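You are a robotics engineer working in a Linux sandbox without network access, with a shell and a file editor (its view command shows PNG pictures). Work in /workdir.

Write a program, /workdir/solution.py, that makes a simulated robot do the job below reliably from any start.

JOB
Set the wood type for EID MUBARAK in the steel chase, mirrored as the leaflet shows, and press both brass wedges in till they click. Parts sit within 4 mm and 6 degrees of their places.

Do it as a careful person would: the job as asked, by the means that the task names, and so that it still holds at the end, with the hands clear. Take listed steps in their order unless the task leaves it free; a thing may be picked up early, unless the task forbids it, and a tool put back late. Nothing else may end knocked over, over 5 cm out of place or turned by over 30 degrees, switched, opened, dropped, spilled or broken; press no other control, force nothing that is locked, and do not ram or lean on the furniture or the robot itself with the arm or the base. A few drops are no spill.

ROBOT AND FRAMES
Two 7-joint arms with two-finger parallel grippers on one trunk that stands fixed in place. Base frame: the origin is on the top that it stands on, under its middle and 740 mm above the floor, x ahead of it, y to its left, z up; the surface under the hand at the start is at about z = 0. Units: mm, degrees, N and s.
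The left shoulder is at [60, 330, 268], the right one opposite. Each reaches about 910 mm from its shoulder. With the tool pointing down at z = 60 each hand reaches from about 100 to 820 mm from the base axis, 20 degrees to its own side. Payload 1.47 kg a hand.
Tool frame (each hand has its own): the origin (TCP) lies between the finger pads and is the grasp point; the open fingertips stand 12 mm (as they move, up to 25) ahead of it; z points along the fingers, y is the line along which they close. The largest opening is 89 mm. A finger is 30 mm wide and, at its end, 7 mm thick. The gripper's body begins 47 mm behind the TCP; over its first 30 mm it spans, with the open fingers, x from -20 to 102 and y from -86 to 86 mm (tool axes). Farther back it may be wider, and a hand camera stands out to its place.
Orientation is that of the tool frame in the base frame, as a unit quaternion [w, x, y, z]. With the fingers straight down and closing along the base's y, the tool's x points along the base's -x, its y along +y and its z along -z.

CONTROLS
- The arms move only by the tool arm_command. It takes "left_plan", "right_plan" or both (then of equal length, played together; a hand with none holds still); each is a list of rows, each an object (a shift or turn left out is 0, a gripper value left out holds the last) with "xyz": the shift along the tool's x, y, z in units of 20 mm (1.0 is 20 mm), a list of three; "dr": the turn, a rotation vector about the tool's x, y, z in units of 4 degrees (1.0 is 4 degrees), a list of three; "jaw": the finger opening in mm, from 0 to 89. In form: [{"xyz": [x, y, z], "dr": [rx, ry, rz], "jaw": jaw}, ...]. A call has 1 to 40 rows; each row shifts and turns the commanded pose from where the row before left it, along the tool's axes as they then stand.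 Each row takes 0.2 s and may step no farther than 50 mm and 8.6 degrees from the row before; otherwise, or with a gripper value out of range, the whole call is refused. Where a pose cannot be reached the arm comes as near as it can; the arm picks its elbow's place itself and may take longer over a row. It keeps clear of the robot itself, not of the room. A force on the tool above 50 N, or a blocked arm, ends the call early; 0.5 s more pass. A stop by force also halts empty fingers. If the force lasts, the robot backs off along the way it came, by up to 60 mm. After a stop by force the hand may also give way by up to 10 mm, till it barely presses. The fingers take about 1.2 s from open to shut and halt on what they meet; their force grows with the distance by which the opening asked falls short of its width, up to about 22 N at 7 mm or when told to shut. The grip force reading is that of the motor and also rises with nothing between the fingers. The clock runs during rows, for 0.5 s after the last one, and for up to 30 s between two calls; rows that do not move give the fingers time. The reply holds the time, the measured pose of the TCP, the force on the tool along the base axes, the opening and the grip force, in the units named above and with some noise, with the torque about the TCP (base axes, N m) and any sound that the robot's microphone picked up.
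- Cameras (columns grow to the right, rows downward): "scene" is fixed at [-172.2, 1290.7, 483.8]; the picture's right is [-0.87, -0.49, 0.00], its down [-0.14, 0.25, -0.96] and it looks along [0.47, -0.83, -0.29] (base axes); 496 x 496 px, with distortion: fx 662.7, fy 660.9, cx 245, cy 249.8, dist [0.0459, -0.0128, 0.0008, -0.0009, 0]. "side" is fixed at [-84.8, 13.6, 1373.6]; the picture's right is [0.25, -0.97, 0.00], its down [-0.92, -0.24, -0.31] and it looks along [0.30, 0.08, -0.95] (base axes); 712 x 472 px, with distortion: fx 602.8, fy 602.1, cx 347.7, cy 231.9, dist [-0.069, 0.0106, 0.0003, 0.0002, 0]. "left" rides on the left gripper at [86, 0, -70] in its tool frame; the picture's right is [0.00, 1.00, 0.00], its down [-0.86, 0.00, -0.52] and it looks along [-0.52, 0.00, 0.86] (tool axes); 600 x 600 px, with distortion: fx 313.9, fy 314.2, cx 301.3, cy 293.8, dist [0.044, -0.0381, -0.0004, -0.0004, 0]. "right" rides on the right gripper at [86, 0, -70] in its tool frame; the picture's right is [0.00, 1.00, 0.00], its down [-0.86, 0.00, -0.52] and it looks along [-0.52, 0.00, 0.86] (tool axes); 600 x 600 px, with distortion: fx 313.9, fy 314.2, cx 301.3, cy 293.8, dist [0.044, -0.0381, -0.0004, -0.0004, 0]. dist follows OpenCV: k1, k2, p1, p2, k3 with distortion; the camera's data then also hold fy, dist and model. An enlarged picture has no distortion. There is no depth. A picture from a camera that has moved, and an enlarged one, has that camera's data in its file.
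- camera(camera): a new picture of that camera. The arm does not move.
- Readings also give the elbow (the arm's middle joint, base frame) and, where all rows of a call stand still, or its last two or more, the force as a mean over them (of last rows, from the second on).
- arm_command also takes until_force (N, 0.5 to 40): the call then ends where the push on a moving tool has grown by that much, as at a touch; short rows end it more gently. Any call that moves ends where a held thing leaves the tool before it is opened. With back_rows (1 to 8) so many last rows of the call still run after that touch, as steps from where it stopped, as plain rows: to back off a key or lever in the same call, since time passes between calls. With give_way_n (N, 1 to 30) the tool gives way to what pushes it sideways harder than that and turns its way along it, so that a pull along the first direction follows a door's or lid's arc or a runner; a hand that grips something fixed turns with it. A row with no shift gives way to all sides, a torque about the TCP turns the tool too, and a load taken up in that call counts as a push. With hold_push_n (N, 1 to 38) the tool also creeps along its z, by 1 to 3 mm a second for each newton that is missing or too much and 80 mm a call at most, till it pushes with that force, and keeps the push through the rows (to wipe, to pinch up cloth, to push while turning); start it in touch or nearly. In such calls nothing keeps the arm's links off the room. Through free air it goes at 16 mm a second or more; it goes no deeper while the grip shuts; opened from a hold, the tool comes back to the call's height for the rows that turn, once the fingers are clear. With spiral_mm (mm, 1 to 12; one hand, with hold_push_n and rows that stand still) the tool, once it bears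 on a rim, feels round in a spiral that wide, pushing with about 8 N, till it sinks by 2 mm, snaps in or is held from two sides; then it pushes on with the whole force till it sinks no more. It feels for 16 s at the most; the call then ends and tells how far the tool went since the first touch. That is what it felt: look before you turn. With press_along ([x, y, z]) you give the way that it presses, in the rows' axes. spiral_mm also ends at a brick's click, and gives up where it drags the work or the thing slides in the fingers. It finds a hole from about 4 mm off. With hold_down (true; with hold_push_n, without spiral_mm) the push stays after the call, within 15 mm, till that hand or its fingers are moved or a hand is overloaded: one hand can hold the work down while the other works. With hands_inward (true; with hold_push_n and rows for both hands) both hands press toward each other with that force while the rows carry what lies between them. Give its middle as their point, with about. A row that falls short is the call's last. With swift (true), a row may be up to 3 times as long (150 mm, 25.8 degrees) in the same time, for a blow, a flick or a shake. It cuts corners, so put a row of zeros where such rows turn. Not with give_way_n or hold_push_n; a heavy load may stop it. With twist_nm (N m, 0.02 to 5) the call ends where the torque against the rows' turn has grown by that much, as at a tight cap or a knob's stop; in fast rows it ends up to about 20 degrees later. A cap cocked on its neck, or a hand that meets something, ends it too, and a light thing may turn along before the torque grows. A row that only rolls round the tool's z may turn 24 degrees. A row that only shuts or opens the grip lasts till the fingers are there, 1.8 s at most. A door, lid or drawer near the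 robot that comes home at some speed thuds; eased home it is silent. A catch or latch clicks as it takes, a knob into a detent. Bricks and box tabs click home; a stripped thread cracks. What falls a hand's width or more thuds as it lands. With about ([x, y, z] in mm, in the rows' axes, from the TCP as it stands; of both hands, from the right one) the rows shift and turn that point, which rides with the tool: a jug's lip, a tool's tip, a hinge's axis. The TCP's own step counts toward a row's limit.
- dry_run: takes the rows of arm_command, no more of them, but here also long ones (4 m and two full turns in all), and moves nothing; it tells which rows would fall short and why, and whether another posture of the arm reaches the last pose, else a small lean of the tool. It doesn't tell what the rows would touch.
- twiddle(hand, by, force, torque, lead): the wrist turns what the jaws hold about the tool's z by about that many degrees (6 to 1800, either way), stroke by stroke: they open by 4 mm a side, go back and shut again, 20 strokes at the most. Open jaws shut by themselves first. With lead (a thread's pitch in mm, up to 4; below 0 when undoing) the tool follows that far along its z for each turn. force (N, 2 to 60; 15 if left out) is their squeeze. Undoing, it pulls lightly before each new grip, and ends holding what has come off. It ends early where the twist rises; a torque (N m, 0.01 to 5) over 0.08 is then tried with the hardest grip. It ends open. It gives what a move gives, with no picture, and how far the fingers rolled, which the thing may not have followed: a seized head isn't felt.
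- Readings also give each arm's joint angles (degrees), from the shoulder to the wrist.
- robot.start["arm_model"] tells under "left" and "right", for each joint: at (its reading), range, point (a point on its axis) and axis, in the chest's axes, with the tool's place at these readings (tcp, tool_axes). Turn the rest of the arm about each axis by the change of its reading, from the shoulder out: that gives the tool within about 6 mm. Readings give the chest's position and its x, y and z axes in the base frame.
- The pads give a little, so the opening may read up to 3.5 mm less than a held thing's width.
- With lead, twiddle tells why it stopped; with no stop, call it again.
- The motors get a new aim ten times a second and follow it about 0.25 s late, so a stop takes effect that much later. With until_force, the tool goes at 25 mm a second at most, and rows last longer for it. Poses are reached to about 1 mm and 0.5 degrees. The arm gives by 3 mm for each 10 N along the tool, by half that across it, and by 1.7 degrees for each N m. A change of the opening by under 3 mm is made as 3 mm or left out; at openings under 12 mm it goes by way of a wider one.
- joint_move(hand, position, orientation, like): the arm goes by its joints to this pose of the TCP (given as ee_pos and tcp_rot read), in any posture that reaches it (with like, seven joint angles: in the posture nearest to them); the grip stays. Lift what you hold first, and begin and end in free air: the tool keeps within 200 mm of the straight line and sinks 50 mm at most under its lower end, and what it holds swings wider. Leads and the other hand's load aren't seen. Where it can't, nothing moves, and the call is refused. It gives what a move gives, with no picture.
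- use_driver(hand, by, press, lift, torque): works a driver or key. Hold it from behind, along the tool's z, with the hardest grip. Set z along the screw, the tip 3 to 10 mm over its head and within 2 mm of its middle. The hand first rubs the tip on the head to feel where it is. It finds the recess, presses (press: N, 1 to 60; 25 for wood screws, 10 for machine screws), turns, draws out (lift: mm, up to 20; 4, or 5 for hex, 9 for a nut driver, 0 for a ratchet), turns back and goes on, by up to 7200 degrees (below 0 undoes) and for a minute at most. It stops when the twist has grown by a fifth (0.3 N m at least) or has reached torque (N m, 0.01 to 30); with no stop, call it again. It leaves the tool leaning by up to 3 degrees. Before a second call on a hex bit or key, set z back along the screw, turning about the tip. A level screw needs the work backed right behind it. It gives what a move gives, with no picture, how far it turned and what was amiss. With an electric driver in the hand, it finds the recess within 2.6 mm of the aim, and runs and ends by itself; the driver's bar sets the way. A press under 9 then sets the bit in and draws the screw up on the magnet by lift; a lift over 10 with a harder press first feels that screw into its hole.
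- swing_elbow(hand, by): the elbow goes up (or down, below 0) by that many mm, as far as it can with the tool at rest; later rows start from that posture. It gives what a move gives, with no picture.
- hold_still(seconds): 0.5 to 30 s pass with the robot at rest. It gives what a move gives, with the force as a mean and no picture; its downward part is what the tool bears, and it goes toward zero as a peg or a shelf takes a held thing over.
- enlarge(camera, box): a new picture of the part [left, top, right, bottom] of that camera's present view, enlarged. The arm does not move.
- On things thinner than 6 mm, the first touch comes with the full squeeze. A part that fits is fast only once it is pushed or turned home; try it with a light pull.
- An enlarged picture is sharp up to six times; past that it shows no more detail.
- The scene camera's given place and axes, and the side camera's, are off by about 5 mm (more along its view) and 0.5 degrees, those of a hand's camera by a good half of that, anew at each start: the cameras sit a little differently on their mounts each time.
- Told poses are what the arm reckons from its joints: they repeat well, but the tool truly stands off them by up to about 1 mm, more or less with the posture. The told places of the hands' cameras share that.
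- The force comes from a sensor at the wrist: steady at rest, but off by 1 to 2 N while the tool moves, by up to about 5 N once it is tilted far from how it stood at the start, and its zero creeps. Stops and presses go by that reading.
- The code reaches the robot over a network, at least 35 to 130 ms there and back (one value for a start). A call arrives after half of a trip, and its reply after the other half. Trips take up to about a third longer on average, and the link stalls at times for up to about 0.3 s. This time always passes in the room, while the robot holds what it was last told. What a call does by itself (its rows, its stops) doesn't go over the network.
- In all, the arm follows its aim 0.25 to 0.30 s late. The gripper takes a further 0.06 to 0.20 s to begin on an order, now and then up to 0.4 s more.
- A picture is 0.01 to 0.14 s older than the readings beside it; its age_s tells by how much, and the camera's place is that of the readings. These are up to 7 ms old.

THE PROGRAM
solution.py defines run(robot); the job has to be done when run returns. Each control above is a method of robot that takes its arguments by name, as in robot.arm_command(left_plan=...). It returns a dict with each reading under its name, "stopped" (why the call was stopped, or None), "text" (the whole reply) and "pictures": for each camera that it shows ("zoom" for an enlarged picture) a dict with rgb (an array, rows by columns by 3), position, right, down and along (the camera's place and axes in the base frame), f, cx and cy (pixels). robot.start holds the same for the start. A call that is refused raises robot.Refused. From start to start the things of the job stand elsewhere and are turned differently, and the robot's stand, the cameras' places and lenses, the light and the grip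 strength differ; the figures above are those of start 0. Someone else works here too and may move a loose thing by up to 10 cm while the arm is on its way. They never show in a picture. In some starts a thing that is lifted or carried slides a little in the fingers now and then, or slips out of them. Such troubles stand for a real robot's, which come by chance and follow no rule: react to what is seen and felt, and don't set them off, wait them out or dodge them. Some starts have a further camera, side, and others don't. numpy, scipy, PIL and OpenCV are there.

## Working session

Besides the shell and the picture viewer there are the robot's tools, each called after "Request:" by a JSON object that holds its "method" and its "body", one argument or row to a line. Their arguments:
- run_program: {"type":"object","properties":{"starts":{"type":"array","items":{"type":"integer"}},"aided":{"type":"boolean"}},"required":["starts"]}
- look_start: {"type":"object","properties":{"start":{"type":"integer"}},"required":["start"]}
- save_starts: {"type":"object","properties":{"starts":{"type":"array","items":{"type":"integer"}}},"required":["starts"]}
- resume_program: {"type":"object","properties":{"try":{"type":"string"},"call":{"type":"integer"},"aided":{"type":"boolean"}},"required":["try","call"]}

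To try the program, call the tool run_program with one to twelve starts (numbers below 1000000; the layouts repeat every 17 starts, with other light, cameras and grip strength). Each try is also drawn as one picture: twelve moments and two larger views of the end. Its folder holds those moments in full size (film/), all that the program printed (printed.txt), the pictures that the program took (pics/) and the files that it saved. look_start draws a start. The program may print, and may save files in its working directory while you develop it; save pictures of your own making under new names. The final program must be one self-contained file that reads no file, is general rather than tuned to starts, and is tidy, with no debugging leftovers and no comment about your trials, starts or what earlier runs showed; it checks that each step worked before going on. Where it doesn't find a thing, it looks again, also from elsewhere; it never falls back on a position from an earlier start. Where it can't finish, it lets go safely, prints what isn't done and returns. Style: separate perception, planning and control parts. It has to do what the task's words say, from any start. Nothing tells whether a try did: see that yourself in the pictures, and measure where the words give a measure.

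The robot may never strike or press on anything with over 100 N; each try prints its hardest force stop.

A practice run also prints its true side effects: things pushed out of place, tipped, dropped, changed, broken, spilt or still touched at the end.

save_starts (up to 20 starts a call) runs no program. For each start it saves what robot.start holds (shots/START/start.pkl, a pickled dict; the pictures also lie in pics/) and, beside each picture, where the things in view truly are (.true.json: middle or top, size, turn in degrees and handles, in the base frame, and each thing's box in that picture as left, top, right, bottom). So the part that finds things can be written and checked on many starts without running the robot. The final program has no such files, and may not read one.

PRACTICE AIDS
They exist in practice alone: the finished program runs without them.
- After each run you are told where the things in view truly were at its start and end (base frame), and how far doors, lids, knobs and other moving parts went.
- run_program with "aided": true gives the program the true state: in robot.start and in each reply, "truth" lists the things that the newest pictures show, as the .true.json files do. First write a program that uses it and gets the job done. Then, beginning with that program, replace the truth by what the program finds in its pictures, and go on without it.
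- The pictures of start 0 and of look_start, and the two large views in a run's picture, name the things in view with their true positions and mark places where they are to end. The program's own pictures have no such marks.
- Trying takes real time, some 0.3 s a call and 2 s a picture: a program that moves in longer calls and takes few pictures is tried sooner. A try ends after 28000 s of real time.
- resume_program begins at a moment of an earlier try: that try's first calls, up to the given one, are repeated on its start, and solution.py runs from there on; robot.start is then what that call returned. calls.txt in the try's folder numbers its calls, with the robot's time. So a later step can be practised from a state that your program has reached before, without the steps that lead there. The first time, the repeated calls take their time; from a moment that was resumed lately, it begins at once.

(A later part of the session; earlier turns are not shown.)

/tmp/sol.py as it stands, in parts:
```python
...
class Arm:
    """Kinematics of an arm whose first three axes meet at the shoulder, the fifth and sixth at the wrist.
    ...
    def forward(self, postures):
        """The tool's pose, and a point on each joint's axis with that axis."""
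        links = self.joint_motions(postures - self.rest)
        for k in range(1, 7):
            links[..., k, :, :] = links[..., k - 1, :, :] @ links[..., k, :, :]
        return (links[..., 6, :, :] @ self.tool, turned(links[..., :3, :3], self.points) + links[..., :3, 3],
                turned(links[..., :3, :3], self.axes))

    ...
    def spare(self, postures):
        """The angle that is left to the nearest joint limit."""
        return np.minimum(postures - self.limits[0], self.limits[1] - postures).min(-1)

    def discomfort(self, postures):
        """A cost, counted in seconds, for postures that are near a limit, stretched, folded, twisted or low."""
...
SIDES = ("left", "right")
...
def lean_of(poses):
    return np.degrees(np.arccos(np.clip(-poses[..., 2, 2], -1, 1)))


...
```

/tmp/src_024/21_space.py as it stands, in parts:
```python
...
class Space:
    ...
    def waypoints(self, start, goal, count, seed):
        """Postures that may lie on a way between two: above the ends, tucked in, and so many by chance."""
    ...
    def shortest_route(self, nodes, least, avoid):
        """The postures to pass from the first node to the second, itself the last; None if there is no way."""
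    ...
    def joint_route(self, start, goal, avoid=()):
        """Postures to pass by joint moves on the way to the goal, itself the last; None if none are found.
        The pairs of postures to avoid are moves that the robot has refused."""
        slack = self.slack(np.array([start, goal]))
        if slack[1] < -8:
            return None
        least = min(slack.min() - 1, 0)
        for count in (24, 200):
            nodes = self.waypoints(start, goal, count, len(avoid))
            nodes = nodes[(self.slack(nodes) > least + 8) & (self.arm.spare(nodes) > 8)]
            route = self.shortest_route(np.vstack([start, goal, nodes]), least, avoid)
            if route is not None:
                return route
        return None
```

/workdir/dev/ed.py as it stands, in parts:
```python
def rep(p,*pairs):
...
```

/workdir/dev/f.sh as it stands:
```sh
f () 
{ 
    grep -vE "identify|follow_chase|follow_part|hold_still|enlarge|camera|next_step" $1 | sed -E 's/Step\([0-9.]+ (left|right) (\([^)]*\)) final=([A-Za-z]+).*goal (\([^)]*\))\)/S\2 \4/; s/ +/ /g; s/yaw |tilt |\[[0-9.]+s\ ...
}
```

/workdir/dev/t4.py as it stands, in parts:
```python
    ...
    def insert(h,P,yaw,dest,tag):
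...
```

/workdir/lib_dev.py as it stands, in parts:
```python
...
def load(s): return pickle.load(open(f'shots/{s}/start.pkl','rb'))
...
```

```bash
cd /workdir && cat > /tmp/j6.py <<'E'
import sys,pickle; sys.path.insert(0,'/workdir/dev')
from data import *
D=pickle.load(open('/tmp/jm2.pkl','rb'))
V=[]
for run,(start,out) in D.items():
    if run[:3] in ('025','026') or run[:3]<'020': continue
    arms={s:Arm(start,s) for s in SIDES}
    for m,nx in zip(out,out[1:]):
        a=arms[m['side']]
        if m['q1'] is not None and nx['side']==m['side'] and nx['n']-m['n']<=1:
            d=a.discomfort(m['like']); V.append(d)
            if d>4: print(run[:3],run[9:],m['n'],m['side'][0],'like',m['like'].round().astype(int),'disc %.1f'%d,'z %3.0f>%3.0f'%(a.forward(m['q0'])[0][2,3],m['pos'][2]),'lean %3.0f'%lean_of(a.forward(m['like'])[0]),'from disc %.1f to %.1f'%(a.discomfort(m['q0']),a.discomfort(nx['like'])))
V=np.array(V); print(len(V),[(t,int((V>t).sum())) for t in (1,2,3,4,5,7,10)])
E
python3 /tmp/j6.py
```

```text
020 17 418 l like [  89   80 -103  157 -101    1 -153] disc 6.2 z 117>240 lean  87 from disc 1.9 to 6.0
020 19 35 r like [  19   15   20  131 -113  -68  -44] disc 6.9 z 286>248 lean  64 from disc 0.3 to 8.0
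020 19 37 r like [  11   18    4  135 -122  -67  -36] disc 7.0 z 248>183 lean  57 from disc 7.0 to 8.0
020 19 39 r like [   3   20   -6  137 -129  -66  -29] disc 7.0 z 183>143 lean  52 from disc 6.9 to 8.0
020 19 41 r like [  -3   22  -13  139 -134  -66  -25] disc 7.1 z 143>120 lean  49 from disc 7.0 to 8.0
020 19 43 r like [ -10   24  -26  143 -142  -65  -18] disc 7.4 z 120> 98 lean  47 from disc 7.1 to 8.0
020 19 45 r like [  -8   24  -17  135 -149  -59  -12] disc 6.9 z  97> 74 lean  37 from disc 7.3 to 8.0
020 19 47 r like [  -3   11  -20  133 -154  -70   -1] disc 9.8 z  74>164 lean  37 from disc 6.8 to 8.0
020 19 49 r like [  -9   18  -30  140 -152  -68   -6] disc 8.8 z 164>122 lean  42 from disc 9.8 to 8.0
020 22 238 r like [-29  66  84 114 143 -17 143] disc 4.3 z  91>151 lean  62 from disc 3.9 to 0.7
020 22 581 l like [ 42 -47  15 159  97  13  53] disc 4.1 z 118>340 lean  66 from disc 13.6 to 1.7
023 24 65 r like [-116   33 -102  161 -118   -3   -6] disc 7.5 z 158> 52 lean  38 from disc 0.4 to 22.2
023 24 67 r like [-118   38 -112  164 -126  -10    1] disc 10.3 z  51> 61 lean  36 from disc 7.8 to 22.2
023 24 69 r like [-120   42 -120  168 -128  -15    1] disc 13.7 z  60> 68 lean  34 from disc 11.8 to 22.2
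023 24 71 r like [-123   48 -129  171 -142  -23   15] disc 17.2 z  68> 82 lean  31 from disc 14.0 to 22.2
023 24 73 r like [-125   51 -133  172 -149  -27   21] disc 19.5 z  82> 89 lean  30 from disc 17.8 to 22.2
023 24 75 r like [-121   51 -120  163 -156  -23   26] disc 12.9 z  89>121 lean  41 from disc 19.8 to 22.2
023 24 77 r like [-118   57 -136  155 -164  -39   21] disc 13.1 z 122>212 lean  41 from disc 12.6 to 22.2
023 24 79 r like [-123   55 -137  164 -160  -35   25] disc 15.9 z 211>153 lean  35 from disc 12.9 to 22.2
023 24 81 r like [-150   35 -130  150 -165  -31   27] disc 11.6 z 152>159 lean  30 from disc 15.9 to 22.2
023 24 83 r like [-108   22 -151  161 -156  -61   87] disc 17.4 z 159>140 lean  23 from disc 11.0 to 2.6
023 24 510 r like [-10  33  96 148  98 -58  65] disc 6.9 z 240>124 lean  29 from disc 1.0 to 9.9
023 24 511 r like [-44  78  92 115 157 -56 109] disc 9.9 z 124>184 lean  60 from disc 6.8 to 6.6
023 26 302 l like [ -13   20   46  129 -130  -42   56] disc 4.5 z 105>165 lean  46 from disc 4.8 to 0.1
024 34 380 l like [-109  -15   86  161 -115  -66   19] disc 11.9 z 106>139 lean  44 from disc 4.7 to 1.5
024 34 381 l like [-102    7   84  158  -91  -40   -7] disc 6.8 z 140>165 lean  51 from disc 11.5 to 1.5
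024 34 382 l like [-97  21  82 157 -72 -24 -28] disc 4.4 z 165>168 lean  52 from disc 7.0 to 1.5
024 38 183 l like [ -12   47  104  121  -54   49 -166] disc 6.2 z 108>283 lean  30 from disc 0.4 to 2.3
024 43 158 l like [ -25   40   31  155 -113  -60  -80] disc 6.9 z 105>172 lean  81 from disc 2.8 to 2.7
444 [(1, 104), (2, 61), (3, 39), (4, 29), (5, 25), (7, 17), (10, 10)]
```

```bash
cd /workdir && cat > /tmp/e.py <<'E'
import sys; sys.path.insert(0,'dev')
from ed import rep
rep('src/21_space.py',
'''        The pairs of postures to avoid are moves that the robot has refused."""
        slack = self.slack(np.array([start, goal]))
        if slack[1] < -8:
            return None
        least = min(slack.min() - 1, 0)
        for count in (24, 200):
            nodes = self.waypoints(start, goal, count, len(avoid))
            nodes = nodes[(self.slack(nodes) > least + 8) & (self.arm.spare(nodes) > 8)]
            route = self.shortest_route(np.vstack([start, goal, nodes]), least, avoid)
''',
'''        The pairs of postures to avoid are moves that the robot has refused. Cramped postures are passed
        only where there is no other way, since the robot may choose others for them."""
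        ends = np.array([start, goal])
        slack = self.slack(ends)
        if slack[1] < -8:
            return None
        least, at_ease = min(slack.min() - 1, 0), max(self.arm.discomfort(ends).max() + 1, 4)
        for count, worst in ((24, at_ease), (200, at_ease), (200, np.inf)):
            nodes = self.waypoints(start, goal, count, len(avoid))
            nodes = nodes[(self.arm.spare(nodes) > 8) & (self.arm.discomfort(nodes) < worst)]
            route = self.shortest_route(np.vstack([ends, nodes[self.slack(nodes) > least + 8]]), least, avoid)
''')
E
python3 /tmp/e.py; source dev/f.sh; f runs/024_start36/log.txt 120 200 200
```

```text
 120 170.0 . arm right n=1 jaw=42.1 [409.1, -6.0, 42.6] o=42.0 F [0.0, 0.0, -0.3] q [64, 20, -21, 127, 12, 34, -43] 
 121 171.3 . arm right n=3 [409.4, -6.3, 106.3] o=42.0 F [-0.1, -0.3, 0.0] q [65, 11, -22, 126, 6, 44, -39] 
 123 172.4 < misfit E(400.6 -44.9 17.5 -103.6 0.1) slot:E => [[-0.8, 0.4, 2.0] 0.30]  
 123 172.4 < misfit crescent(393.8 -71.3 16.6 -103.2 0.3) slot:crescent => [[-0.4, -0.0, 1.2] 0.30]  
 123 172.4 < misfit I(404.6 -28.8 16.6 -103.6 0.0) slot:I => [[0.3, 0.5, 1.1] 0.28]  
 123 172.4 < take_step D(408.8 -9.6 16.6 -103.6 0.1) S(1, 0, 0) (408.9 -10.5 15.9 -103.3 0.4)   
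 123 172.4 < misfit D(408.8 -9.6 16.6 -103.6 0.1) slot:D => [[0.6, 0.1, 1.1] 0.28]  
 123 172.4 < fill slot:D   
 123 172.4 > fill slot:star
 123 172.4 < misfit star(515.1 326.5 11.5 72.3 0.0) slot:star => [[-321.2, 24.8, -4.3] 175.80]  
 123 172.4 > take_step star(515.1 326.5 11.5 72.3 0.0) S(1, 0, 1) (415.8 19.9 15.5 -103.5 0.3)
 124 175.4 . joi right n=0 [505.0, -226.3, 163.0] o=42.0 F [-0.3, 0.1, -0.1] q [30, 2, -19, 126, 5, 52, -40] 
 125 178.2 . joi right n=0 [120.8, -674.8, 325.9] o=42.0 F [-0.2, -0.1, -0.1] q [-78, -25, -1, 125, 0, 80, -38] 
 125 178.2 < travel right [-80.0, -25.0, 0.0, 125.0, 0.0, 80.0, -39.0] => True  
 126 181.1 . joi left n=0 [515.0, 327.4, 110.1] o=42.0 F [0.4, -0.1, -0.3] q [-19, 7, 20, 130, -3, 43, 75] 
 126 181.1 < travel left [-20.5, 7.4, 21.1, 129.7, -3.9, 43.4, 75.6] (515.1 326.5 109.9 72.3 180.0) => True  
 130 184.4 . arm left n=1 jaw=47.0 [515.2, 326.2, 110.2] o=47.3 F [0.4, -0.1, -0.6] q [-19, 7, 20, 130, -4, 43, 75] 
 131 187.9 . arm left n=3 [513.3, 324.5, 37.9] o=47.3 F [0.1, 0.1, -0.3] q [-17, 17, 17, 132, -9, 32, 80] 
 132 189.1 . arm left n=1 jaw=24.0 [513.3, 324.4, 37.9] o=24.0 F [0.2, 0.4, -0.2] q [-17, 17, 17, 132, -9, 32, 80] 
 132 189.1 < forget star(513.4 324.8 11.5 72.3 0.0)   
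 133 190.3 . arm left n=1 jaw=47.0 [513.3, 324.4, 37.8] o=47.3 F [0.2, 0.1, -0.3] q [-17, 17, 17, 132, -9, 32, 80] 
 134 191.5 . arm left n=3 [513.5, 324.4, 110.1] o=47.3 F [0.3, 0.5, -0.7] q [-18, 7, 19, 130, -3, 43, 75] 
 134 191.5 < pick star(513.4 324.8 11.5 72.3 0.0) S(1, 0, 1) (415.8 19.9 15.5 -103.5 0.3) => missed  
 134 191.5 < take_step star(513.4 324.8 11.5 72.3 0.0) S(1, 0, 1) (415.8 19.9 15.5 -103.5 0.3) => missed  
 134 191.5 < misfit star(143.5 -246.1 19.5 39.2 26.4) slot:star => [[322.3, -202.6, 5.1] 144.29]  
 134 191.5 > take_step star(143.5 -246.1 19.5 39.2 26.4) S(0, 315, 0) (128.0 -160.0 11.5 84.8 0.0)
 135 215.6 . joi left n=0 [466.5, 252.1, 158.6] o=47.3 F [0.1, 0.4, -0.4] q [-9, 4, 28, 124, -18, 66, 36] 
 136 218.7 . joi left n=0 [74.4, -217.3, 90.6] o=47.3 F [0.5, 0.2, 0.0] q [47, 50, 69, 116, -98, 89, -82] 
 136 218.7 < travel left [45.5, 53.8, 72.0, 116.7, -100.2, 92.3, -82.7] (74.6 -217.3 90.6 107.2 131.4) => True  
 139 219.9 . dry left hand would fall short: row 3 (row 3: the arm would meet the robot's body; short by 24.0 mm and 0.0 degrees; no clear posture reaches the last pose from here)
 139 219.9 < pick star(143.5 -246.1 19.5 39.2 26.4) S(0, 315, 0) (128.0 -160.0 11.5 84.8 0.0) => unreachable  
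 139 219.9 < take_step star(143.5 -246.1 19.5 39.2 26.4) S(0, 315, 0) (128.0 -160.0 11.5 84.8 0.0) => unreachable  
 139 219.9 < misfit star(143.5 -246.1 19.5 39.2 26.4) slot:star => [[322.3, -202.6, 5.1] 144.29]  
 139 219.9 > take_step star(143.5 -246.1 19.5 39.2 26.4) S(1, 60, 0) (176.0 -112.0 11.5 -5.2 0.0)
 140 247.3 . joi left n=0 [364.4, 104.6, 173.6] o=47.3 F [0.9, -0.5, 0.7] q [-2, 11, 65, 127, -48, 87, -56] 
 141 249.5 . joi left n=0 [120.0, 675.3, 325.6] o=47.3 F [0.5, 0.1, -0.6] q [-76, -25, -3, 125, -1, 80, -81] 
 141 249.5 < travel left [-80.0, -25.0, 0.0, 125.0, 0.0, 80.0, -82.4] => True  
 142 251.8 . joi right n=0 [256.7, -583.6, 106.7] o=42.0 F [0.0, 0.1, -0.5] q [-113, 35, 61, 117, -14, 90, -111] 
 142 251.8 REFUSED joint_move it found no way there; nothing moved
 144 256.9 . arm right n=22 [184.3, -216.0, 104.4] o=42.0 F [0.0, -0.5, -0.2] q [-68, 54, 107, 154, -35, 89, -142] 
 144 256.9 < travel right [-60.8, 75.5, 102.4, 152.3, -44.6, 102.3, -127.7] (184.1 -215.9 104.1 -138.1 146.2) => True  
 146 258.1 < forget star(143.5 -246.1 19.5 39.2 26.4)   
 146 258.1 < pick star(143.5 -246.1 19.5 39.2 26.4) S(1, 60, 0) (176.0 -112.0 11.5 -5.2 0.0) => elsewhere  
 146 258.1 < take_step star(143.5 -246.1 19.5 39.2 26.4) S(1, 60, 0) (176.0 -112.0 11.5 -5.2 0.0) => elsewhere  
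 146 258.1 > find_parts star
 146 258.1 > look_round star [143.5, -246.1, 19.5] 6
 147 260.5 . joi right n=0 [459.1, 68.9, 174.4] o=42.0 F [-0.2, 0.1, -0.4] q [-2, 22, 49, 109, -8, 48, -116] 
 148 262.3 . joi right n=0 [213.4, -103.6, 93.5] o=42.0 F [0.3, -0.2, -0.2] q [36, -20, 16, 160, 19, 48, -144] 
 148 262.3 < travel right [34.3, -20.4, 16.9, 159.9, 19.3, 48.7, -144.0] (213.6 -103.7 93.3 180.0 168.9) => True  
 150 263.4 < find_tumbled pic star [143.5, -246.1, 19.5] 108   
 151 267.0 . joi right n=0 [293.9, -195.3, 92.6] o=42.0 F [0.5, -0.3, -0.5] q [11, -23, 13, 163, 22, 46, -128] 
 151 267.0 < travel right [10.9, -23.6, 13.8, 163.1, 22.2, 46.3, -128.0] (293.7 -194.9 93.3 135.0 168.9) => True  
 153 268.2 < find_tumbled pic star [143.5, -246.1, 19.5] 108   
 153 268.2 < find_bare [pic pic] star [143.5, -246.1, 19.5]   
 154 273.8 . joi right n=0 [121.0, -675.0, 325.5] o=42.0 F [0.3, -0.1, -0.5] q [-76, -25, -3, 125, -1, 80, -126] 
 154 273.8 < travel right [-80.0, -25.0, 0.0, 125.0, 0.0, 80.0, -127.5] => True  
 155 276.5 . joi left n=0 [523.3, 409.6, 205.4] o=47.3 F [0.2, -0.1, -0.1] q [-27, 0, 21, 122, -10, 56, -47] 
 156 278.3 . joi left n=0 [275.9, -175.6, 93.2] o=47.3 F [0.3, -0.3, -0.5] q [28, 25, 39, 118, -19, 33, -12] 
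 156 278.3 < travel left [28.0, 24.7, 39.0, 118.5, -18.9, 33.1, -12.0] (277.5 -176.0 93.3 -90.0 168.9) => True  
 158 279.5 < find_tumbled pic star [143.5, -246.1, 19.5] 108   
 158 279.5 < find_bare [pic pic pic] star [143.5, -246.1, 19.5]   
 159 284.8 . joi left n=0 [414.5, -46.5, 175.8] o=47.3 F [0.7, -0.1, -0.6] q [36, 0, 10, 138, 3, 16, 13] 
 160 286.9 . joi left n=0 [1.0, -177.0, 93.0] o=47.3 F [0.5, 0.0, -0.3] q [67, 15, 30, 128, -17, 29, 20] 
 160 286.9 < travel left [66.5, 14.6, 30.2, 128.9, -17.7, 28.3, 20.0] (1.1 -176.0 93.3 -90.0 168.9) => True  
 162 288.1 < find_tumbled pic star [143.5, -246.1, 19.5] 108   
 162 288.1 < find_bare [pic pic pic pic] star [143.5, -246.1, 19.5]   
 163 293.6 . joi left n=0 [510.7, 289.6, 211.3] o=47.3 F [0.2, -0.2, -0.6] q [-5, -5, 13, 127, -9, 54, 20] 
 164 296.6 . joi left n=0 [121.5, 675.3, 326.1] o=47.3 F [0.5, 0.3, -0.3] q [-78, -25, -2, 125, -1, 80, 21] 
 164 296.6 < travel left [-80.0, -25.0, 0.0, 125.0, 0.0, 80.0, 19.9] => True  
 165 298.8 . joi right n=0 [360.6, -737.9, 368.9] o=42.0 F [0.2, -0.2, 0.0] q [-91, -30, 36, 140, -74, 14, -93] 
 166 301.1 . joi right n=0 [213.2, -379.9, 93.2] o=42.0 F [0.5, 0.2, -0.4] q [-102, -32, 72, 154, -149, -51, -58] 
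 166 301.1 < travel right [-103.1, -33.2, 72.3, 154.3, -147.7, -51.9, -60.0] (213.6 -380.1 93.3 180.0 168.9) => True  
 168 302.3 < find_tumbled pic star [143.5, -246.1, 19.5] 108   
 168 302.3 < find_bare list5 star [143.5, -246.1, 19.5]   
 168 302.3 < look_round star [143.5, -246.1, 19.5] 6 => False  
 168 302.3 > find fn [143.5, -246.1, 19.5]
 168 302.3 > search arr(160, 230) fn 260
 169 308.3 . joi right n=0 [467.6, -464.6, 277.6] o=42.0 F [0.3, -0.2, -0.2] q [-66, -52, 64, 154, -55, 23, 34] 
 170 311.0 . joi right n=0 [227.3, -214.2, 170.0] o=42.0 F [0.3, -0.2, -0.1] q [-29, -72, 54, 155, 39, 96, 126] 
 170 311.0 < travel right [-30.6, -73.7, 54.9, 155.1, 40.0, 96.8, 124.0] (227.3 -214.8 170.0 -135.0 165.9) => True  
 175 314.5 . joi right n=0 [171.9, -149.4, 170.3] o=42.0 F [0.3, 0.1, 0.0] q [-8, -72, 56, 154, 40, 96, 126] 
 176 315.8 . joi right n=0 [91.2, -110.0, 170.2] o=42.0 F [0.2, -0.1, -0.2] q [12, -72, 58, 152, 42, 97, 125] 
 176 315.8 < travel right [11.0, -73.8, 58.1, 151.7, 42.9, 97.7, 124.0] (91.8 -110.5 170.0 -90.0 165.9) => True  
 180 319.2 . joi right n=0 [284.0, -223.2, 269.4] o=42.0 F [0.2, 0.2, -0.1] q [-24, -53, 34, 143, 24, 91, 130] 
 181 320.7 . joi right n=0 [248.8, -347.9, 170.1] o=42.0 F [0.1, 0.2, -0.1] q [-60, -65, 47, 158, 33, 91, 137] 
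 181 320.7 < travel right [-61.1, -66.0, 48.4, 158.0, 33.8, 91.5, 136.0] (249.5 -347.8 170.0 180.0 165.9) => True  
 185 321.9 < search arr(160, 230) fn 260 => False  
 185 321.9 > search arr(160, 230) fn 330
 186 325.2 . joi right n=0 [315.3, -215.0, 239.6] o=42.0 F [0.1, -0.1, -0.3] q [-41, -50, 53, 137, 27, 91, 128] 
 186 325.2 < travel right [-41.2, -50.6, 52.7, 136.6, 27.2, 90.7, 128.0] (315.3 -214.8 240.0 -135.0 165.9) => True  
 191 330.5 . joi right n=0 [316.1, 214.7, 240.3] o=42.0 F [0.4, -0.1, -0.7] q [40, 18, 30, 99, -18, 54, 32] 
 191 330.5 < travel right [39.8, 17.6, 30.3, 99.0, -17.8, 53.7, 32.0] (316.7 214.8 240.0 45.0 165.9) => True  
 196 335.4 . joi right n=0 [452.0, 286.1, 239.6] o=42.0 F [0.2, 0.4, -0.1] q [54, 50, 1, 45, 7, 74, -36] 
 196 335.4 < travel right [54.4, 50.0, 1.5, 44.8, 7.1, 73.6, -36.0] (452.2 286.5 240.0 90.0 165.9) => True  
 199 336.5 < search arr(160, 230) fn 330 => True  
 199 336.5 < find fn [143.5, -246.1, 19.5] => True  
 199 336.5 < find_parts star   
 199 336.5 < misfit star(582.2 340.4 11.5 72.0 0.0) slot:star => [[-350.3, 89.2, -5.1] 175.56]  
 199 336.5 > take_step star(582.2 340.4 11.5 72.0 0.0) S(1, 0, 1) (413.1 20.8 16.2 -103.6 0.1)
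 200 341.4 . joi right n=0 [477.3, -123.3, 460.6] o=42.0 F [0.1, 0.2, -0.3] q [-36, -37, 41, 113, 37, 67, -53] 
```

```bash
cd /workdir && cat src/00_head.py src/12_scene.py
```

```text
"""Sets the mirrored wood type for EID MUBARAK in the chase and locks both lines with the wedges.

The file has five parts: the shapes of the things, perception, planning, control and the job.
Units are mm, degrees, N and s. A pose is a 4 x 4 matrix, in the base frame unless said otherwise.
"""
import copy
import heapq
import itertools
from collections import namedtuple

import cv2
import numpy as np
from scipy.spatial import ConvexHull, Delaunay
from scipy.spatial.transform import Rotation

# ======================================================================================
# Geometry, and the shapes of the things
# ======================================================================================

X, Y, Z = np.eye(3)
Box = namedtuple("Box", "pose half")


def unit(v):
    return v / np.maximum(np.linalg.norm(v, axis=-1, keepdims=True), 1e-9)


def dot(a, b):
    return np.sum(a * b, -1)


def swing(axis, a, b):
    """The angle about an axis that takes a to b."""
    return np.degrees(np.arctan2(dot(axis, np.cross(a, b)), dot(a, b) - dot(a, axis) * dot(b, axis)))


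def pose_of(place=(0, 0, 0), axes=np.eye(3)):
    pose = np.eye(4)
    pose[:3, :3], pose[:3, 3] = axes, place
    return pose


def shift(x=0.0, y=0.0, z=0.0):
    return pose_of((x, y, z))


def turn(axis, angle):
    return pose_of(axes=Rotation.from_rotvec(np.multiply(axis, angle), degrees=True).as_matrix())


def flat(x, y, z, yaw):
    return shift(x, y, z) @ turn(Z, yaw)


def inverse(pose):
    return pose_of(-pose[:3, :3].T @ pose[:3, 3], pose[:3, :3].T)


def apply(pose, points):
    return np.asarray(points) @ pose[:3, :3].T + pose[:3, 3]


def turn_vector(axes):
    return Rotation.from_matrix(axes[..., :3, :3]).as_rotvec(degrees=True)


def distance(a, b):
    return float(np.linalg.norm(a[:3, 3] - b[:3, 3]))


def angle_between(a, b):
    return float(np.linalg.norm(turn_vector(a[:3, :3].T @ b[:3, :3])))


def yaw_of(pose):
    return float(np.degrees(np.arctan2(pose[1, 0], pose[0, 0])))


def grid(*axes):
    return np.stack(np.meshgrid(*axes, indexing="ij"), -1).astype(float)


def corners(box):
    return apply(box.pose, grid(*[(-1, 1)] * 3).reshape(-1, 3) * box.half)


def box_distance(box, points):
    """Distance of points from a box; below zero inside it."""
    over = np.abs((points - box.pose[:3, 3]) @ box.pose[:3, :3]) - box.half
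    return np.linalg.norm(np.maximum(over, 0), axis=-1) + np.minimum(over.max(-1), 0)


def rectangle(half_x, half_y, y=0.0):
    return [(half_x, y - half_y), (half_x, y + half_y), (-half_x, y + half_y), (-half_x, y - half_y)]


def arc(x, radius, start, end):
    return [(x + radius * np.cos(a), radius * np.sin(a)) for a in np.radians(np.linspace(start, end, 21))]


def mirror_x(half):
    return half + [(-x, y) for x, y in half[::-1] if x]


def mirror_y(half):
    return half + [(x, -y) for x, y in half[::-1] if y]


# The raised faces of the type as they are to be seen from above: an outline, then its holes.
GLYPHS = {
    "crescent": [arc(-1.8, 14.6, -129, 129) + arc(-8.1, 11.6, 104, -104)[1:-1]],
    "star": [mirror_x([(0, 13.9), (4.2, 4.2), (14.7, 3.1), (6.8, -3.8), (9.1, -14.1), (0, -8.7)])],
    "E": [[(-9.5, 15), (9.5, 15), (9.5, -15), (-9.5, -15), (-9.5, -9.8), (4.3, -9.8), (4.3, -2), (-5.3, -2),
           (-5.3, 3.2), (4.3, 3.2), (4.3, 9.8), (-9.5, 9.8)]],
    "I": [rectangle(2.6, 15)],
    "D": [mirror_y([(11.5, 15), (-1.3, 15), (-5.3, 13.8), (-8.8, 10.2), (-10.9, 5.3), (-11.5, 0)]),
          mirror_y([(6.3, 9.8), (-0.3, 9.8), (-2.3, 9.3), (-4.4, 7.2), (-5.7, 4), (-6.3, 0)])],
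    "M": [mirror_x([(0, -1.3), (10.9, 15), (16, 15), (16, -15), (10.8, -15), (10.8, 5), (0, -10.9)])],
    "U": [mirror_x([(0, -9.8), (3.2, -9), (5, -7.7), (6.5, -5.7), (7.1, -3.2), (7.1, 15), (12.3, 15),
                    (12.3, -3.9), (11.4, -8.1), (8.5, -12), (4.7, -14.2), (0, -15)])],
    "B": [[(10.7, 15), (1, 15), (-2.6, 14.4), (-5.8, 12.6), (-8.1, 9.8), (-8.8, 6.1), (-8.1, 3.3), (-6.9, 1.5),
           (-8.1, 0.4), (-10.2, -2.8), (-10.7, -6.1), (-10, -9.5), (-7.6, -12.5), (-4.2, -14.4), (0.4, -15),
           (10.7, -15)],
          [(5.5, -1.9), (5.5, -9.8), (-0.4, -9.8), (-2.8, -9.3), (-5.1, -7.2), (-5.4, -5.5), (-4, -3), (-0.8, -1.8)],
          [(5.5, 9.8), (5.5, 3.4), (1.3, 3.3), (-2.3, 4.5), (-3.4, 6.4), (-2.1, 8.8), (1.3, 9.8)]],
    "A": [mirror_x([(3.1, 15), (13.5, -13), (13.5, -15), (8.7, -15), (6.1, -8.6)]), mirror_x([(0, 8), (4.2, -3.3)])],
    "R": [[(11.3, 15), (-0.1, 15), (-3.5, 14.4), (-6.8, 12.6), (-9.2, 9.7), (-10.2, 5.6), (-9.4, 2.4), (-6.9, -0.9),
           (-3.8, -3.1), (-11.2, -12.6), (-11.2, -15), (-6.3, -15), (2.7, -3.5), (6, -3.5), (6, -15), (11.3, -15)],
          [(6, 9.8), (6, 1.8), (0.2, 1.8), (-2.4, 2.5), (-4.6, 4.7), (-4.8, 6.1), (-3.4, 8.5), (0.2, 9.8)]],
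    "K": [[(-11.6, 15), (-12.7, 13.5), (-0.8, 1.9), (-12.7, -12.5), (-12.7, -15), (-7.7, -15), (3.3, -2.1),
           (7.6, -5.9), (7.6, -15), (12.8, -15), (12.8, 15), (7.6, 15), (7.6, 1.8), (-6.7, 15)]],
}
RELIEF = 2.0
WIDTHS = {"crescent": 31.0, "E": 22.0, "I": 13.0, "D": 26.0, "star": 33.0, "M": 34.7, "U": 27.5, "B": 24.5,
          "A": 30.0, "R": 25.0, "K": 28.4, "wedge": 15.0}
HALF = {kind: np.array([width / 2, 17.0, 10.5 if kind == "wedge" else 11.5]) for kind, width in WIDTHS.items()}
WEDGE_CORNERS = np.array([(side * x, y, z) for side in (-1, 1) for y in (-16.65, 16.65)
                          for x, z in ((7.3, 10.15), (7.3, -3.4), (4.85, -10.15))])

# The chase's frame lies on the table under its middle; x runs along the lines, toward their beginning.
CHASE_HALF = np.array([130.0, 68.0, 7.5])
CHASE_BED = (118.6, 56.3)
CHASE_FLOOR, CHASE_TOP = 5.0, 15.0
SLOT_HALF_WIDTH, CHAMFER = 17.6, 1.0
Line = namedtuple("Line", "y half_length kinds")
LINES = (Line(28.0, 71.1, ("crescent", "E", "I", "D", "star", "wedge")),
         Line(-28.0, 109.2, ("M", "U", "B", "A", "R", "A", "K", "wedge")))

Slot = namedtuple("Slot", "kind line pose")


def slots_of(line):
    """The places of a line's parts in the chase's frame, from its beginning on."""
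    widths = np.array([WIDTHS[kind] for kind in line.kinds])
    gap = (2 * line.half_length - widths.sum()) / (len(widths) + 1)
    middles = line.half_length - np.cumsum(widths + gap) + widths / 2
    return [Slot(kind, line, shift(x, line.y, CHASE_FLOOR + HALF[kind][2])) for kind, x in zip(line.kinds, middles)]


SLOTS = [slot for line in LINES for slot in slots_of(line)]
CHASE_WALLS = [Box(shift(x, y, CHASE_TOP / 2), np.array([half_x, half_y, CHASE_TOP / 2]) - CHAMFER / 2)
               for line in LINES for side in (-1, 1)
               for x, y, half_x, half_y in ((0, line.y + side * (SLOT_HALF_WIDTH + 10), CHASE_HALF[0], 10),
                                            (side * (line.half_length + 10), line.y, 10, 20))]

BOARD_HALF = np.array([130.0, 67.5, 4.0])

# The leaflet's frame lies at the middle of its foot; the sheet leans back toward y.
LEAFLET_SIZE, LEAFLET_LEAN = (420.0, 310.0), 30.0
# Its print: left, right, bottom, top, and the brightness against the paper's.
LEAFLET_PRINT = ((-185, 185, 282, 300, 0.65), (-188, -82, 196, 245, 0.3), (-58, 62, 22, 88, 0.3),
                 (75, 195, 19, 83, 0.3), (-66, 50, 192, 238, 0.55), (78, 200, 190, 238, 0.55),
                 (-172, -67, 98, 146, 0.55), (-66, 32, 110, 163, 0.55), (82, 188, 107, 162, 0.55),
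                 (-150, -67, 15, 82, 0.55))


# ---- What is known of the scene ----

SHARP = 0.75


class Part:
    """A block or a wedge. It may not be sure yet where a block's glyph or a wedge's tapered end is.
    The pose of a part that a hand has put down is known by feel."""

    def __init__(self, kind, pose, sure=True):
        self.kind, self.pose, self.sure = kind, pose, sure
        self.slot = None
        self.held = self.felt = False

    @property
    def is_bare(self):
        return not self.sure and self.kind != "wedge"

    @property
    def shapes(self):
        """The sets of shapes by which it is followed, the more exact one first."""
        return (BARE_SHAPES,) if self.is_bare else (SHAPES, SECOND_SHAPES)


class Scene:
    def __init__(self):
        self.leaflet = self.chase = None
        self.boards, self.parts = [], []
        self.table_points, self.bumps, self.last_seen = [], [], {}

    def forget(self, part):
        self.parts.remove(part)
        self.last_seen[part.kind] = part.pose[:3, 3]

    def boxes(self, without=None):
        boxes = [body(part.kind, part.pose) for part in self.parts if part is not without and not part.held]
        boxes += [Box(board @ shift(z=BOARD_HALF[2]), BOARD_HALF) for board in self.boards]
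        return boxes + ([] if self.chase is None else [Box(self.chase @ shift(z=CHASE_HALF[2]), CHASE_HALF)])

    def bodies(self, without=None):
        return [Box(part.pose, HALF[part.kind] + 0.3 * part.held - 0.2) for part in self.parts if part is not without]

    def blockers(self, place, without=None):
        """The things that may hide a part at a place."""
        walls = [] if self.chase is None else [Box(self.chase @ wall.pose, wall.half) for wall in CHASE_WALLS]
        return ([box for box in self.bodies(without) if box_distance(box, place) < 90]
                + [box for box in walls if box_distance(box, place) < 35])

    def loose(self, kind):
        return [part for part in self.parts if part.kind == kind and part.slot is None]

    def in_slot(self, slot):
        return next((part for part in self.parts if part.slot is slot), None)

    def lacks(self, kind):
        return sum(part.kind == kind for part in self.parts) < sum(slot.kind == kind for slot in SLOTS)

    def is_complete(self):
        return self.chase is not None and not any(self.lacks(kind) for kind in HALF)

    def open_table(self):
        """The cells of the table's plane that are neither under the leaflet nor behind the wall."""
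        x, y, _ = np.moveaxis(apply(inverse(self.leaflet), TABLE), -1, 0)
        return (y < WALL_BEHIND_LEAFLET) & ~((np.abs(x) < LEAFLET_SIZE[0] / 2) & (y > 0))

    def is_on_table(self, places):
        """Whether places lie between things that were seen standing on the table."""
        points = np.array(self.table_points + [corner[:2] for box in self.boxes() for corner in corners(box)])
        return Delaunay(points).find_simplex(places[:, :2]) >= 0

    def over_chase(self, places, rim=0.0):
        if self.chase is None:
            return np.zeros(np.shape(places)[:-1], bool)
        return (np.abs(apply(inverse(self.chase), places)[..., :2]) < CHASE_HALF[:2] + rim).all(-1)

    def floors(self, place, without=None):
        """The heights at which a part's lowest corner may be at a place, each with a doubt about it."""
        if self.over_chase(place, -10):
            floors = {CHASE_FLOOR: 0.0, CHASE_TOP: 0.0}
        else:
            off_board = min((box_distance(Box(board, BOARD_HALF + 100 * Z), place) for board in self.boards), default=99)
            floors = {0.0: 0.08 * (off_board < -15), 2 * BOARD_HALF[2]: 0.04 * len(self.boards) * (off_board > 15)}
            if self.over_chase(place, 10):
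                floors[CHASE_TOP] = 0.0
        for part in self.parts:
            box = body(part.kind, part.pose)
            if part is not without and not part.held and box_distance(box, np.r_[place[:2], part.pose[2, 3]]) < 5:
                floors[corners(box)[:, 2].max()] = 0.02
        return floors

    def well_seen(self, picture, balls, steepest=50.0):
        """The cells of the table over which a picture would show a part well; the balls hide some."""
        rays = TABLE + 20 * Z - picture.eye
        seen = self.open_table() & (np.linalg.norm(rays[..., :2], axis=-1) < -rays[..., 2] * np.tan(np.radians(steepest)))
        for offset in (20 * X, -20 * X, 20 * Y, -20 * Y):
            seen[seen] = picture.sees(TABLE[seen] + 20 * Z + offset, [body(p.kind, p.pose) for p in self.parts if p.held])
        ways, centres = unit(rays[seen]), balls[:, :3] - picture.eye
        along = np.clip(ways @ centres.T, 0, np.linalg.norm(rays[seen], axis=1)[:, None])
        seen[seen] = (np.sum(centres ** 2, 1) - 2 * along * (ways @ centres.T) + along ** 2 > (0.85 * balls[:, 3]) ** 2).all(1)
        return seen

    def shows_set_type(self, picture):
        """Whether a picture shows any of the blocks that are set, still in its place."""
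        return any(share(fit([picture], SHAPES[part.kind], part.pose, (2, 2, 1, 1, 1, 1), 3.0)) > 0.7
                   for part in self.parts if part.slot and part.kind not in ("I", "wedge"))

    def follow_chase(self, picture, search=False):
        """Finds the chase anew in a picture, with what lies in it; tells whether it did."""
        pose = None
        if self.chase is not None:
            guess = flat(*self.chase[:2, 3], 0, yaw_of(self.chase))
            found = fit([picture], SHAPES["chase"], guess, (2, 30, 1, 0.3, 0.3, 30), 5.0, self.bodies(), guess[:3, :3])
            unmoved = distance(found.pose, self.chase) < 4 and angle_between(found.pose, self.chase) < 1.5
            if is_chase(found) and (unmoved or found.firmness > FIRM):
                pose = found.pose
            elif unmoved and found.hits > 70 and self.shows_set_type(picture):
                pose = found.pose
        if pose is None and search:
            pose = find_chase(picture, self.open_table(), [body(p.kind, p.pose) for p in self.parts if p.held])
        if pose is None:
            return False
        for part in self.parts:
            if self.over_chase(part.pose[:3, 3]) and not part.held:
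                part.pose = pose @ inverse(self.chase) @ part.pose
        self.chase = pose
        return True

    def follow_part(self, picture, part):
        """Finds a part anew, near where it was thought to be; tells whether it did."""
        kind, place = part.kind, part.pose[:3, 3]
        blockers = self.blockers(place, part)
        levelled = shift(*place) @ level(part.pose, upper_axis(part.pose))
        for felt, shapes in itertools.product((True, False)[not part.felt:], part.shapes):
            if felt:
                found = min((fit([picture], shapes[kind], guess, (3, 3, 0.7, 1, 1, 3), 3.0, blockers)
                             for guess in (part.pose, levelled)), key=lambda option: option.error)
            else:
                found = track(picture, kind, part.pose, self.floors(place, part), blockers, shapes)
            least = 0.7 if shapes[kind].measure is None else 0.8
            if share(found) > least + 0.06 * felt and angle_between(found.pose, part.pose) < 32:
                if kind != "wedge" or shows_brass(picture, found.pose, blockers):
                    part.pose, part.felt = found.pose, felt
                    return True
        return False

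    def is_in_view(self, picture, part):
        shape = part.shapes[0 if part.pose[2, 2] > 0.9 else -1][part.kind]
        points = apply(part.pose, shape.edges(apply(inverse(part.pose), picture.eye))[0])
        return len(points) > 30 and picture.sees(points, self.blockers(part.pose[:3, 3], part)).mean() > 0.6

    def unknown_spots(self, picture, mask):
        """Places in a picture that look like a part where none is known: whether of brass, and where."""
        if not mask.any():
            return []
        spots = [(True, place) for _, place in spot_brass(picture, mask)]
        spots += [(False, place) for score, place in spot_type(picture, mask) if score > 0.7 or not self.over_chase(place, 8)]
        known = [part for part in self.parts if not part.held]
        return [(brass, place) for brass, place in spots
                if all(box_distance(body(part.kind, part.pose), place - 8 * Z * (not brass)) > 5 for part in known)]

    def identify(self, picture, brass, place):
        """Adds the part that a picture shows at a spot, if it shows one."""
        blockers, floors = self.blockers(place), self.floors(place)
        if brass:
            fits = wedge_fits(picture, place, floors, blockers)
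            part = Part("wedge", fits[0].pose, is_clear_cut(fits))
            certain = share(fits[0]) > 0.6 and shows_brass(picture, part.pose, blockers)
        else:
            kind, found = identify_type(picture, place, blockers)
            if kind is None:
                return None
            found = settle(picture, kind, found, floors, blockers)
            part = Part(kind, found.pose)
            certain = share(found) > 0.8 and (kind != "I" or shows_wood(picture, kind, found.pose, blockers))
        if not certain or any(distance(other.pose, part.pose) < 11 for other in self.parts):
            return None
        if not self.lacks(part.kind) and (self.over_chase(place, 8) or not self.loose(part.kind)):
            return None
        self.parts.append(part)
        self.table_points.append(part.pose[:2, 3])
        return part

    def take_in(self, picture, mask):
        """Brings the parts over the masked cells up to date with a sharp picture; gives those seen again."""
        seen = []
        for part in list(self.parts):
            place = part.pose[:3, 3]
            if part.held or not mask[cells_of(place)] or picture.pixel_size(place) > SHARP:
                continue
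            if self.is_in_view(picture, part):
                if self.follow_part(picture, part):
                    seen.append(part)
                elif part.slot is None:
                    self.forget(part)
        for brass, place in self.unknown_spots(picture, mask)[:6]:
            if picture.pixel_size(place) < SHARP:
                self.identify(picture, brass, place)
        self.raise_sunken()
        return seen

    def raise_sunken(self):
        """Raises the parts that were seen a little too low onto the table or the board."""
        for part in self.parts:
            if not part.held and not self.over_chase(part.pose[:3, 3]):
                depths = np.array([0, 2 * BOARD_HALF[2]]) - lowest(part.kind, part.pose)
                part.pose = shift(z=depths[depths < 2.5].max(initial=0)) @ part.pose

    def find_tumbled(self, picture, kind, near, radius):
        """Adds a block of this kind that leans or lies on its side near a place, if the picture shows one."""
        places = grid(*[np.arange(-radius, radius + 1, 36)] * 2, [22]).reshape(-1, 3) + near * (1, 1, 0)
        known = self.bodies()
        guesses = [guess for guess in tumbled_guesses(picture, kind, places[picture.sees(places)])
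                   if not any(hides(box, picture.eye, apply(guess, [HALF[kind] * Z - 3 * Z]))[0]
                              and distance(box.pose, guess) < 18 for box in known)]
        fits = [identify_tumbled(picture, kind, guess, self.floors(guess[:3, 3]), self.blockers(guess[:3, 3]))
                for guess in guesses[:16]]
        fits = [found for found in fits if found and all(distance(box.pose, found.pose) > 11 for box in known)]
        if fits:
            self.parts.append(Part(kind, max(fits, key=merit).pose))

    def find_bare(self, pictures, kind, near):
        """Adds a block of this kind that hides its glyph, if the last picture and another show it near a place."""
        picture, known, guesses = pictures[-1], self.bodies(), []
        for guess in bare_guesses(picture, kind, near):
            is_new = all(distance(guess, other) > 8 or angle_between(guess, other) > 25 for other in guesses)
            if len(guesses) < 10 and is_new and not any(hides(box, picture.eye, guess[:3, 3]) for box in known):
                guesses.append(guess)
        options = []
        for guess in guesses:
            floors, blockers = self.floors(guess[:3, 3]), self.blockers(guess[:3, 3])
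            found = fit([picture], BARE_SHAPES[kind], guess, FREE, 3.0, blockers)
            found = settle(picture, kind, found, floors, blockers, BARE_SHAPES)
            if share(found) > 0.75 and all(distance(box.pose, found.pose) > 11 for box in known):
                for other in pictures[:-1]:
                    again = fit([other], BARE_SHAPES[kind], found.pose, (4, 4, 1, 1, 1, 2), 4.0, blockers)
                    if share(again) > 0.72 and min(found.hits, again.hits) > 60:
                        options.append((merit(found) + merit(again), found.pose))
        if options:
            self.parts.append(Part(kind, max(options, key=lambda option: option[0])[1], sure=False))

    def find_glyph(self, pictures, block):
        """Settles how a bare block lies, as far as the pictures tell."""
        kind, blockers, options = block.kind, self.blockers(block.pose[:3, 3], block), []
        for pose in like_poses(kind, block.pose):
            glyphs, woods = ([fit([picture], shapes[kind], pose, (4, 4, 1, 1, 1, 4), 3.0, blockers)
                              for picture in pictures] for shapes in (SHAPES, BARE_SHAPES))
            options.append((sum(map(merit, glyphs)) + 0.5 * sum(map(merit, woods)), pose, glyphs[-1]))
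        _, block.pose, glyph = max(options, key=lambda option: option[0])
        block.sure = share(glyph) > 0.75 and glyph.seen > 0.45 * len(SHAPES[kind].signs)
        block.felt = False

    def find_taper(self, picture, wedge):
        """Settles how a wedge lies, from a picture along its length."""
        place = wedge.pose[:3, 3]
        fits = wedge_fits(picture, place, self.floors(place, wedge), self.blockers(place, wedge))
        if share(fits[0]) > 0.7:
            wedge.pose, wedge.sure, wedge.felt = fits[0].pose, is_clear_cut(fits), False
            self.raise_sunken()

    def follow_held(self, picture, part, tool):
        """Finds how a held part sits in the fingers; tells whether it did."""
        for shapes in part.shapes:
            found = fit_in_hand(picture, shapes, part.kind, part.pose, tool)
            if share(found) > 0.65:
                part.pose = found.pose
                return True
        return False

    def in_the_way(self, part, pose, room, others):
        """The one of the others that comes nearest to a part in this pose, if it leaves less room; else None."""
        points = apply(pose, grid(*[np.linspace(-half, half, 9) for half in HALF[part.kind]]).reshape(-1, 3))
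        gaps = {other: box_distance(body(other.kind, other.pose), points).min() for other in others if other is not part}
        return min((other for other in gaps if gaps[other] < room), key=gaps.get, default=None)

    def misfit(self, part, slot):
        """How far a part is from its place: its shift in the chase's axes, and the angle."""
        goal = self.chase @ slot.pose
        turns = (0, 180) if part.kind in ("I", "wedge") else (0,)
        return apply(inverse(goal), part.pose[:3, 3]), min(angle_between(goal @ turn(Z, a), part.pose) for a in turns)

    def sits(self, part, slot):
        """Whether a part is well within what is allowed; a wedge may still stand proud."""
        offset, angle = self.misfit(part, slot)
        middle, allowed = ((1, 0, 1), (2.8, 2.0, 3.5)) if part.kind == "wedge" else ((0.5, 0, 0.8), (2.8, 2.0, 2.0))
        return bool(np.all(np.abs(offset - middle) < allowed)) and angle < 4.5 and not part.is_bare
```

```bash
cd /workdir && grep -n "star(143" runs/024_start36/log.txt | head -3 | cut -c1-220; grep -E "< identify.*=> star" runs/024_start36/log.txt | cut -c1-200; cat dev/look.py | head -40
```

```text
130:  46   60.4     < identify pic False [146.0, -266.0, 26.0] => star(143.5 -246.1 19.5 yaw 39.2 tilt 26.4) [0.1s] 
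330: 134  191.5   < misfit star(143.5 -246.1 19.5 yaw 39.2 tilt 26.4) slot:star => [[322.3, -202.6, 5.1] 144.29] [0.0s] 
331: 134  191.5   < next_step star(143.5 -246.1 19.5 yaw 39.2 tilt 26.4) (415.8 19.9 15.5 yaw -103.5 tilt 0.3) [] => Step(20.8 left (0, 315, 0) final=False g=[ 0.  18.4 25.4] open 46 goal (128.0 -160.0 11.5 yaw 84.8 tilt
   1    0.0   < identify pic False [514.0, 322.0, 26.0] => star(515.1 326.5 11.5 yaw 72.3 tilt 0.0) [0.1s] 
  46   60.4     < identify pic False [146.0, -266.0, 26.0] => star(143.5 -246.1 19.5 yaw 39.2 tilt 26.4) [0.1s] 
 199  336.5         < identify pic False [580.0, 340.0, 26.0] => star(582.2 340.4 11.5 yaw 72.0 tilt 0.0) [0.1s] 
# look.py run:call:x,y,z[:r] ... crops of the last picture up to that call
import sys; sys.path.insert(0,'/workdir/dev')
from data import *
ims=[];labs=[];C={}
for a in sys.argv[1:]:
    run,n,*rest=a.split(':'); C[run]=C.get(run) or pictures(run); P=[p for p in C[run] if p.n<=int(n)][-1]
    ims.append(crop(P,shift(*map(float,rest[0].split(','))),[],float(rest[1]) if len(rest)>1 else 45,300) if rest else P.rgb); labs.append('%s %d'%(run[-7:],P.n))
wr('/tmp/a.png',tile(ims,min(len(ims),5),300,labs))
```

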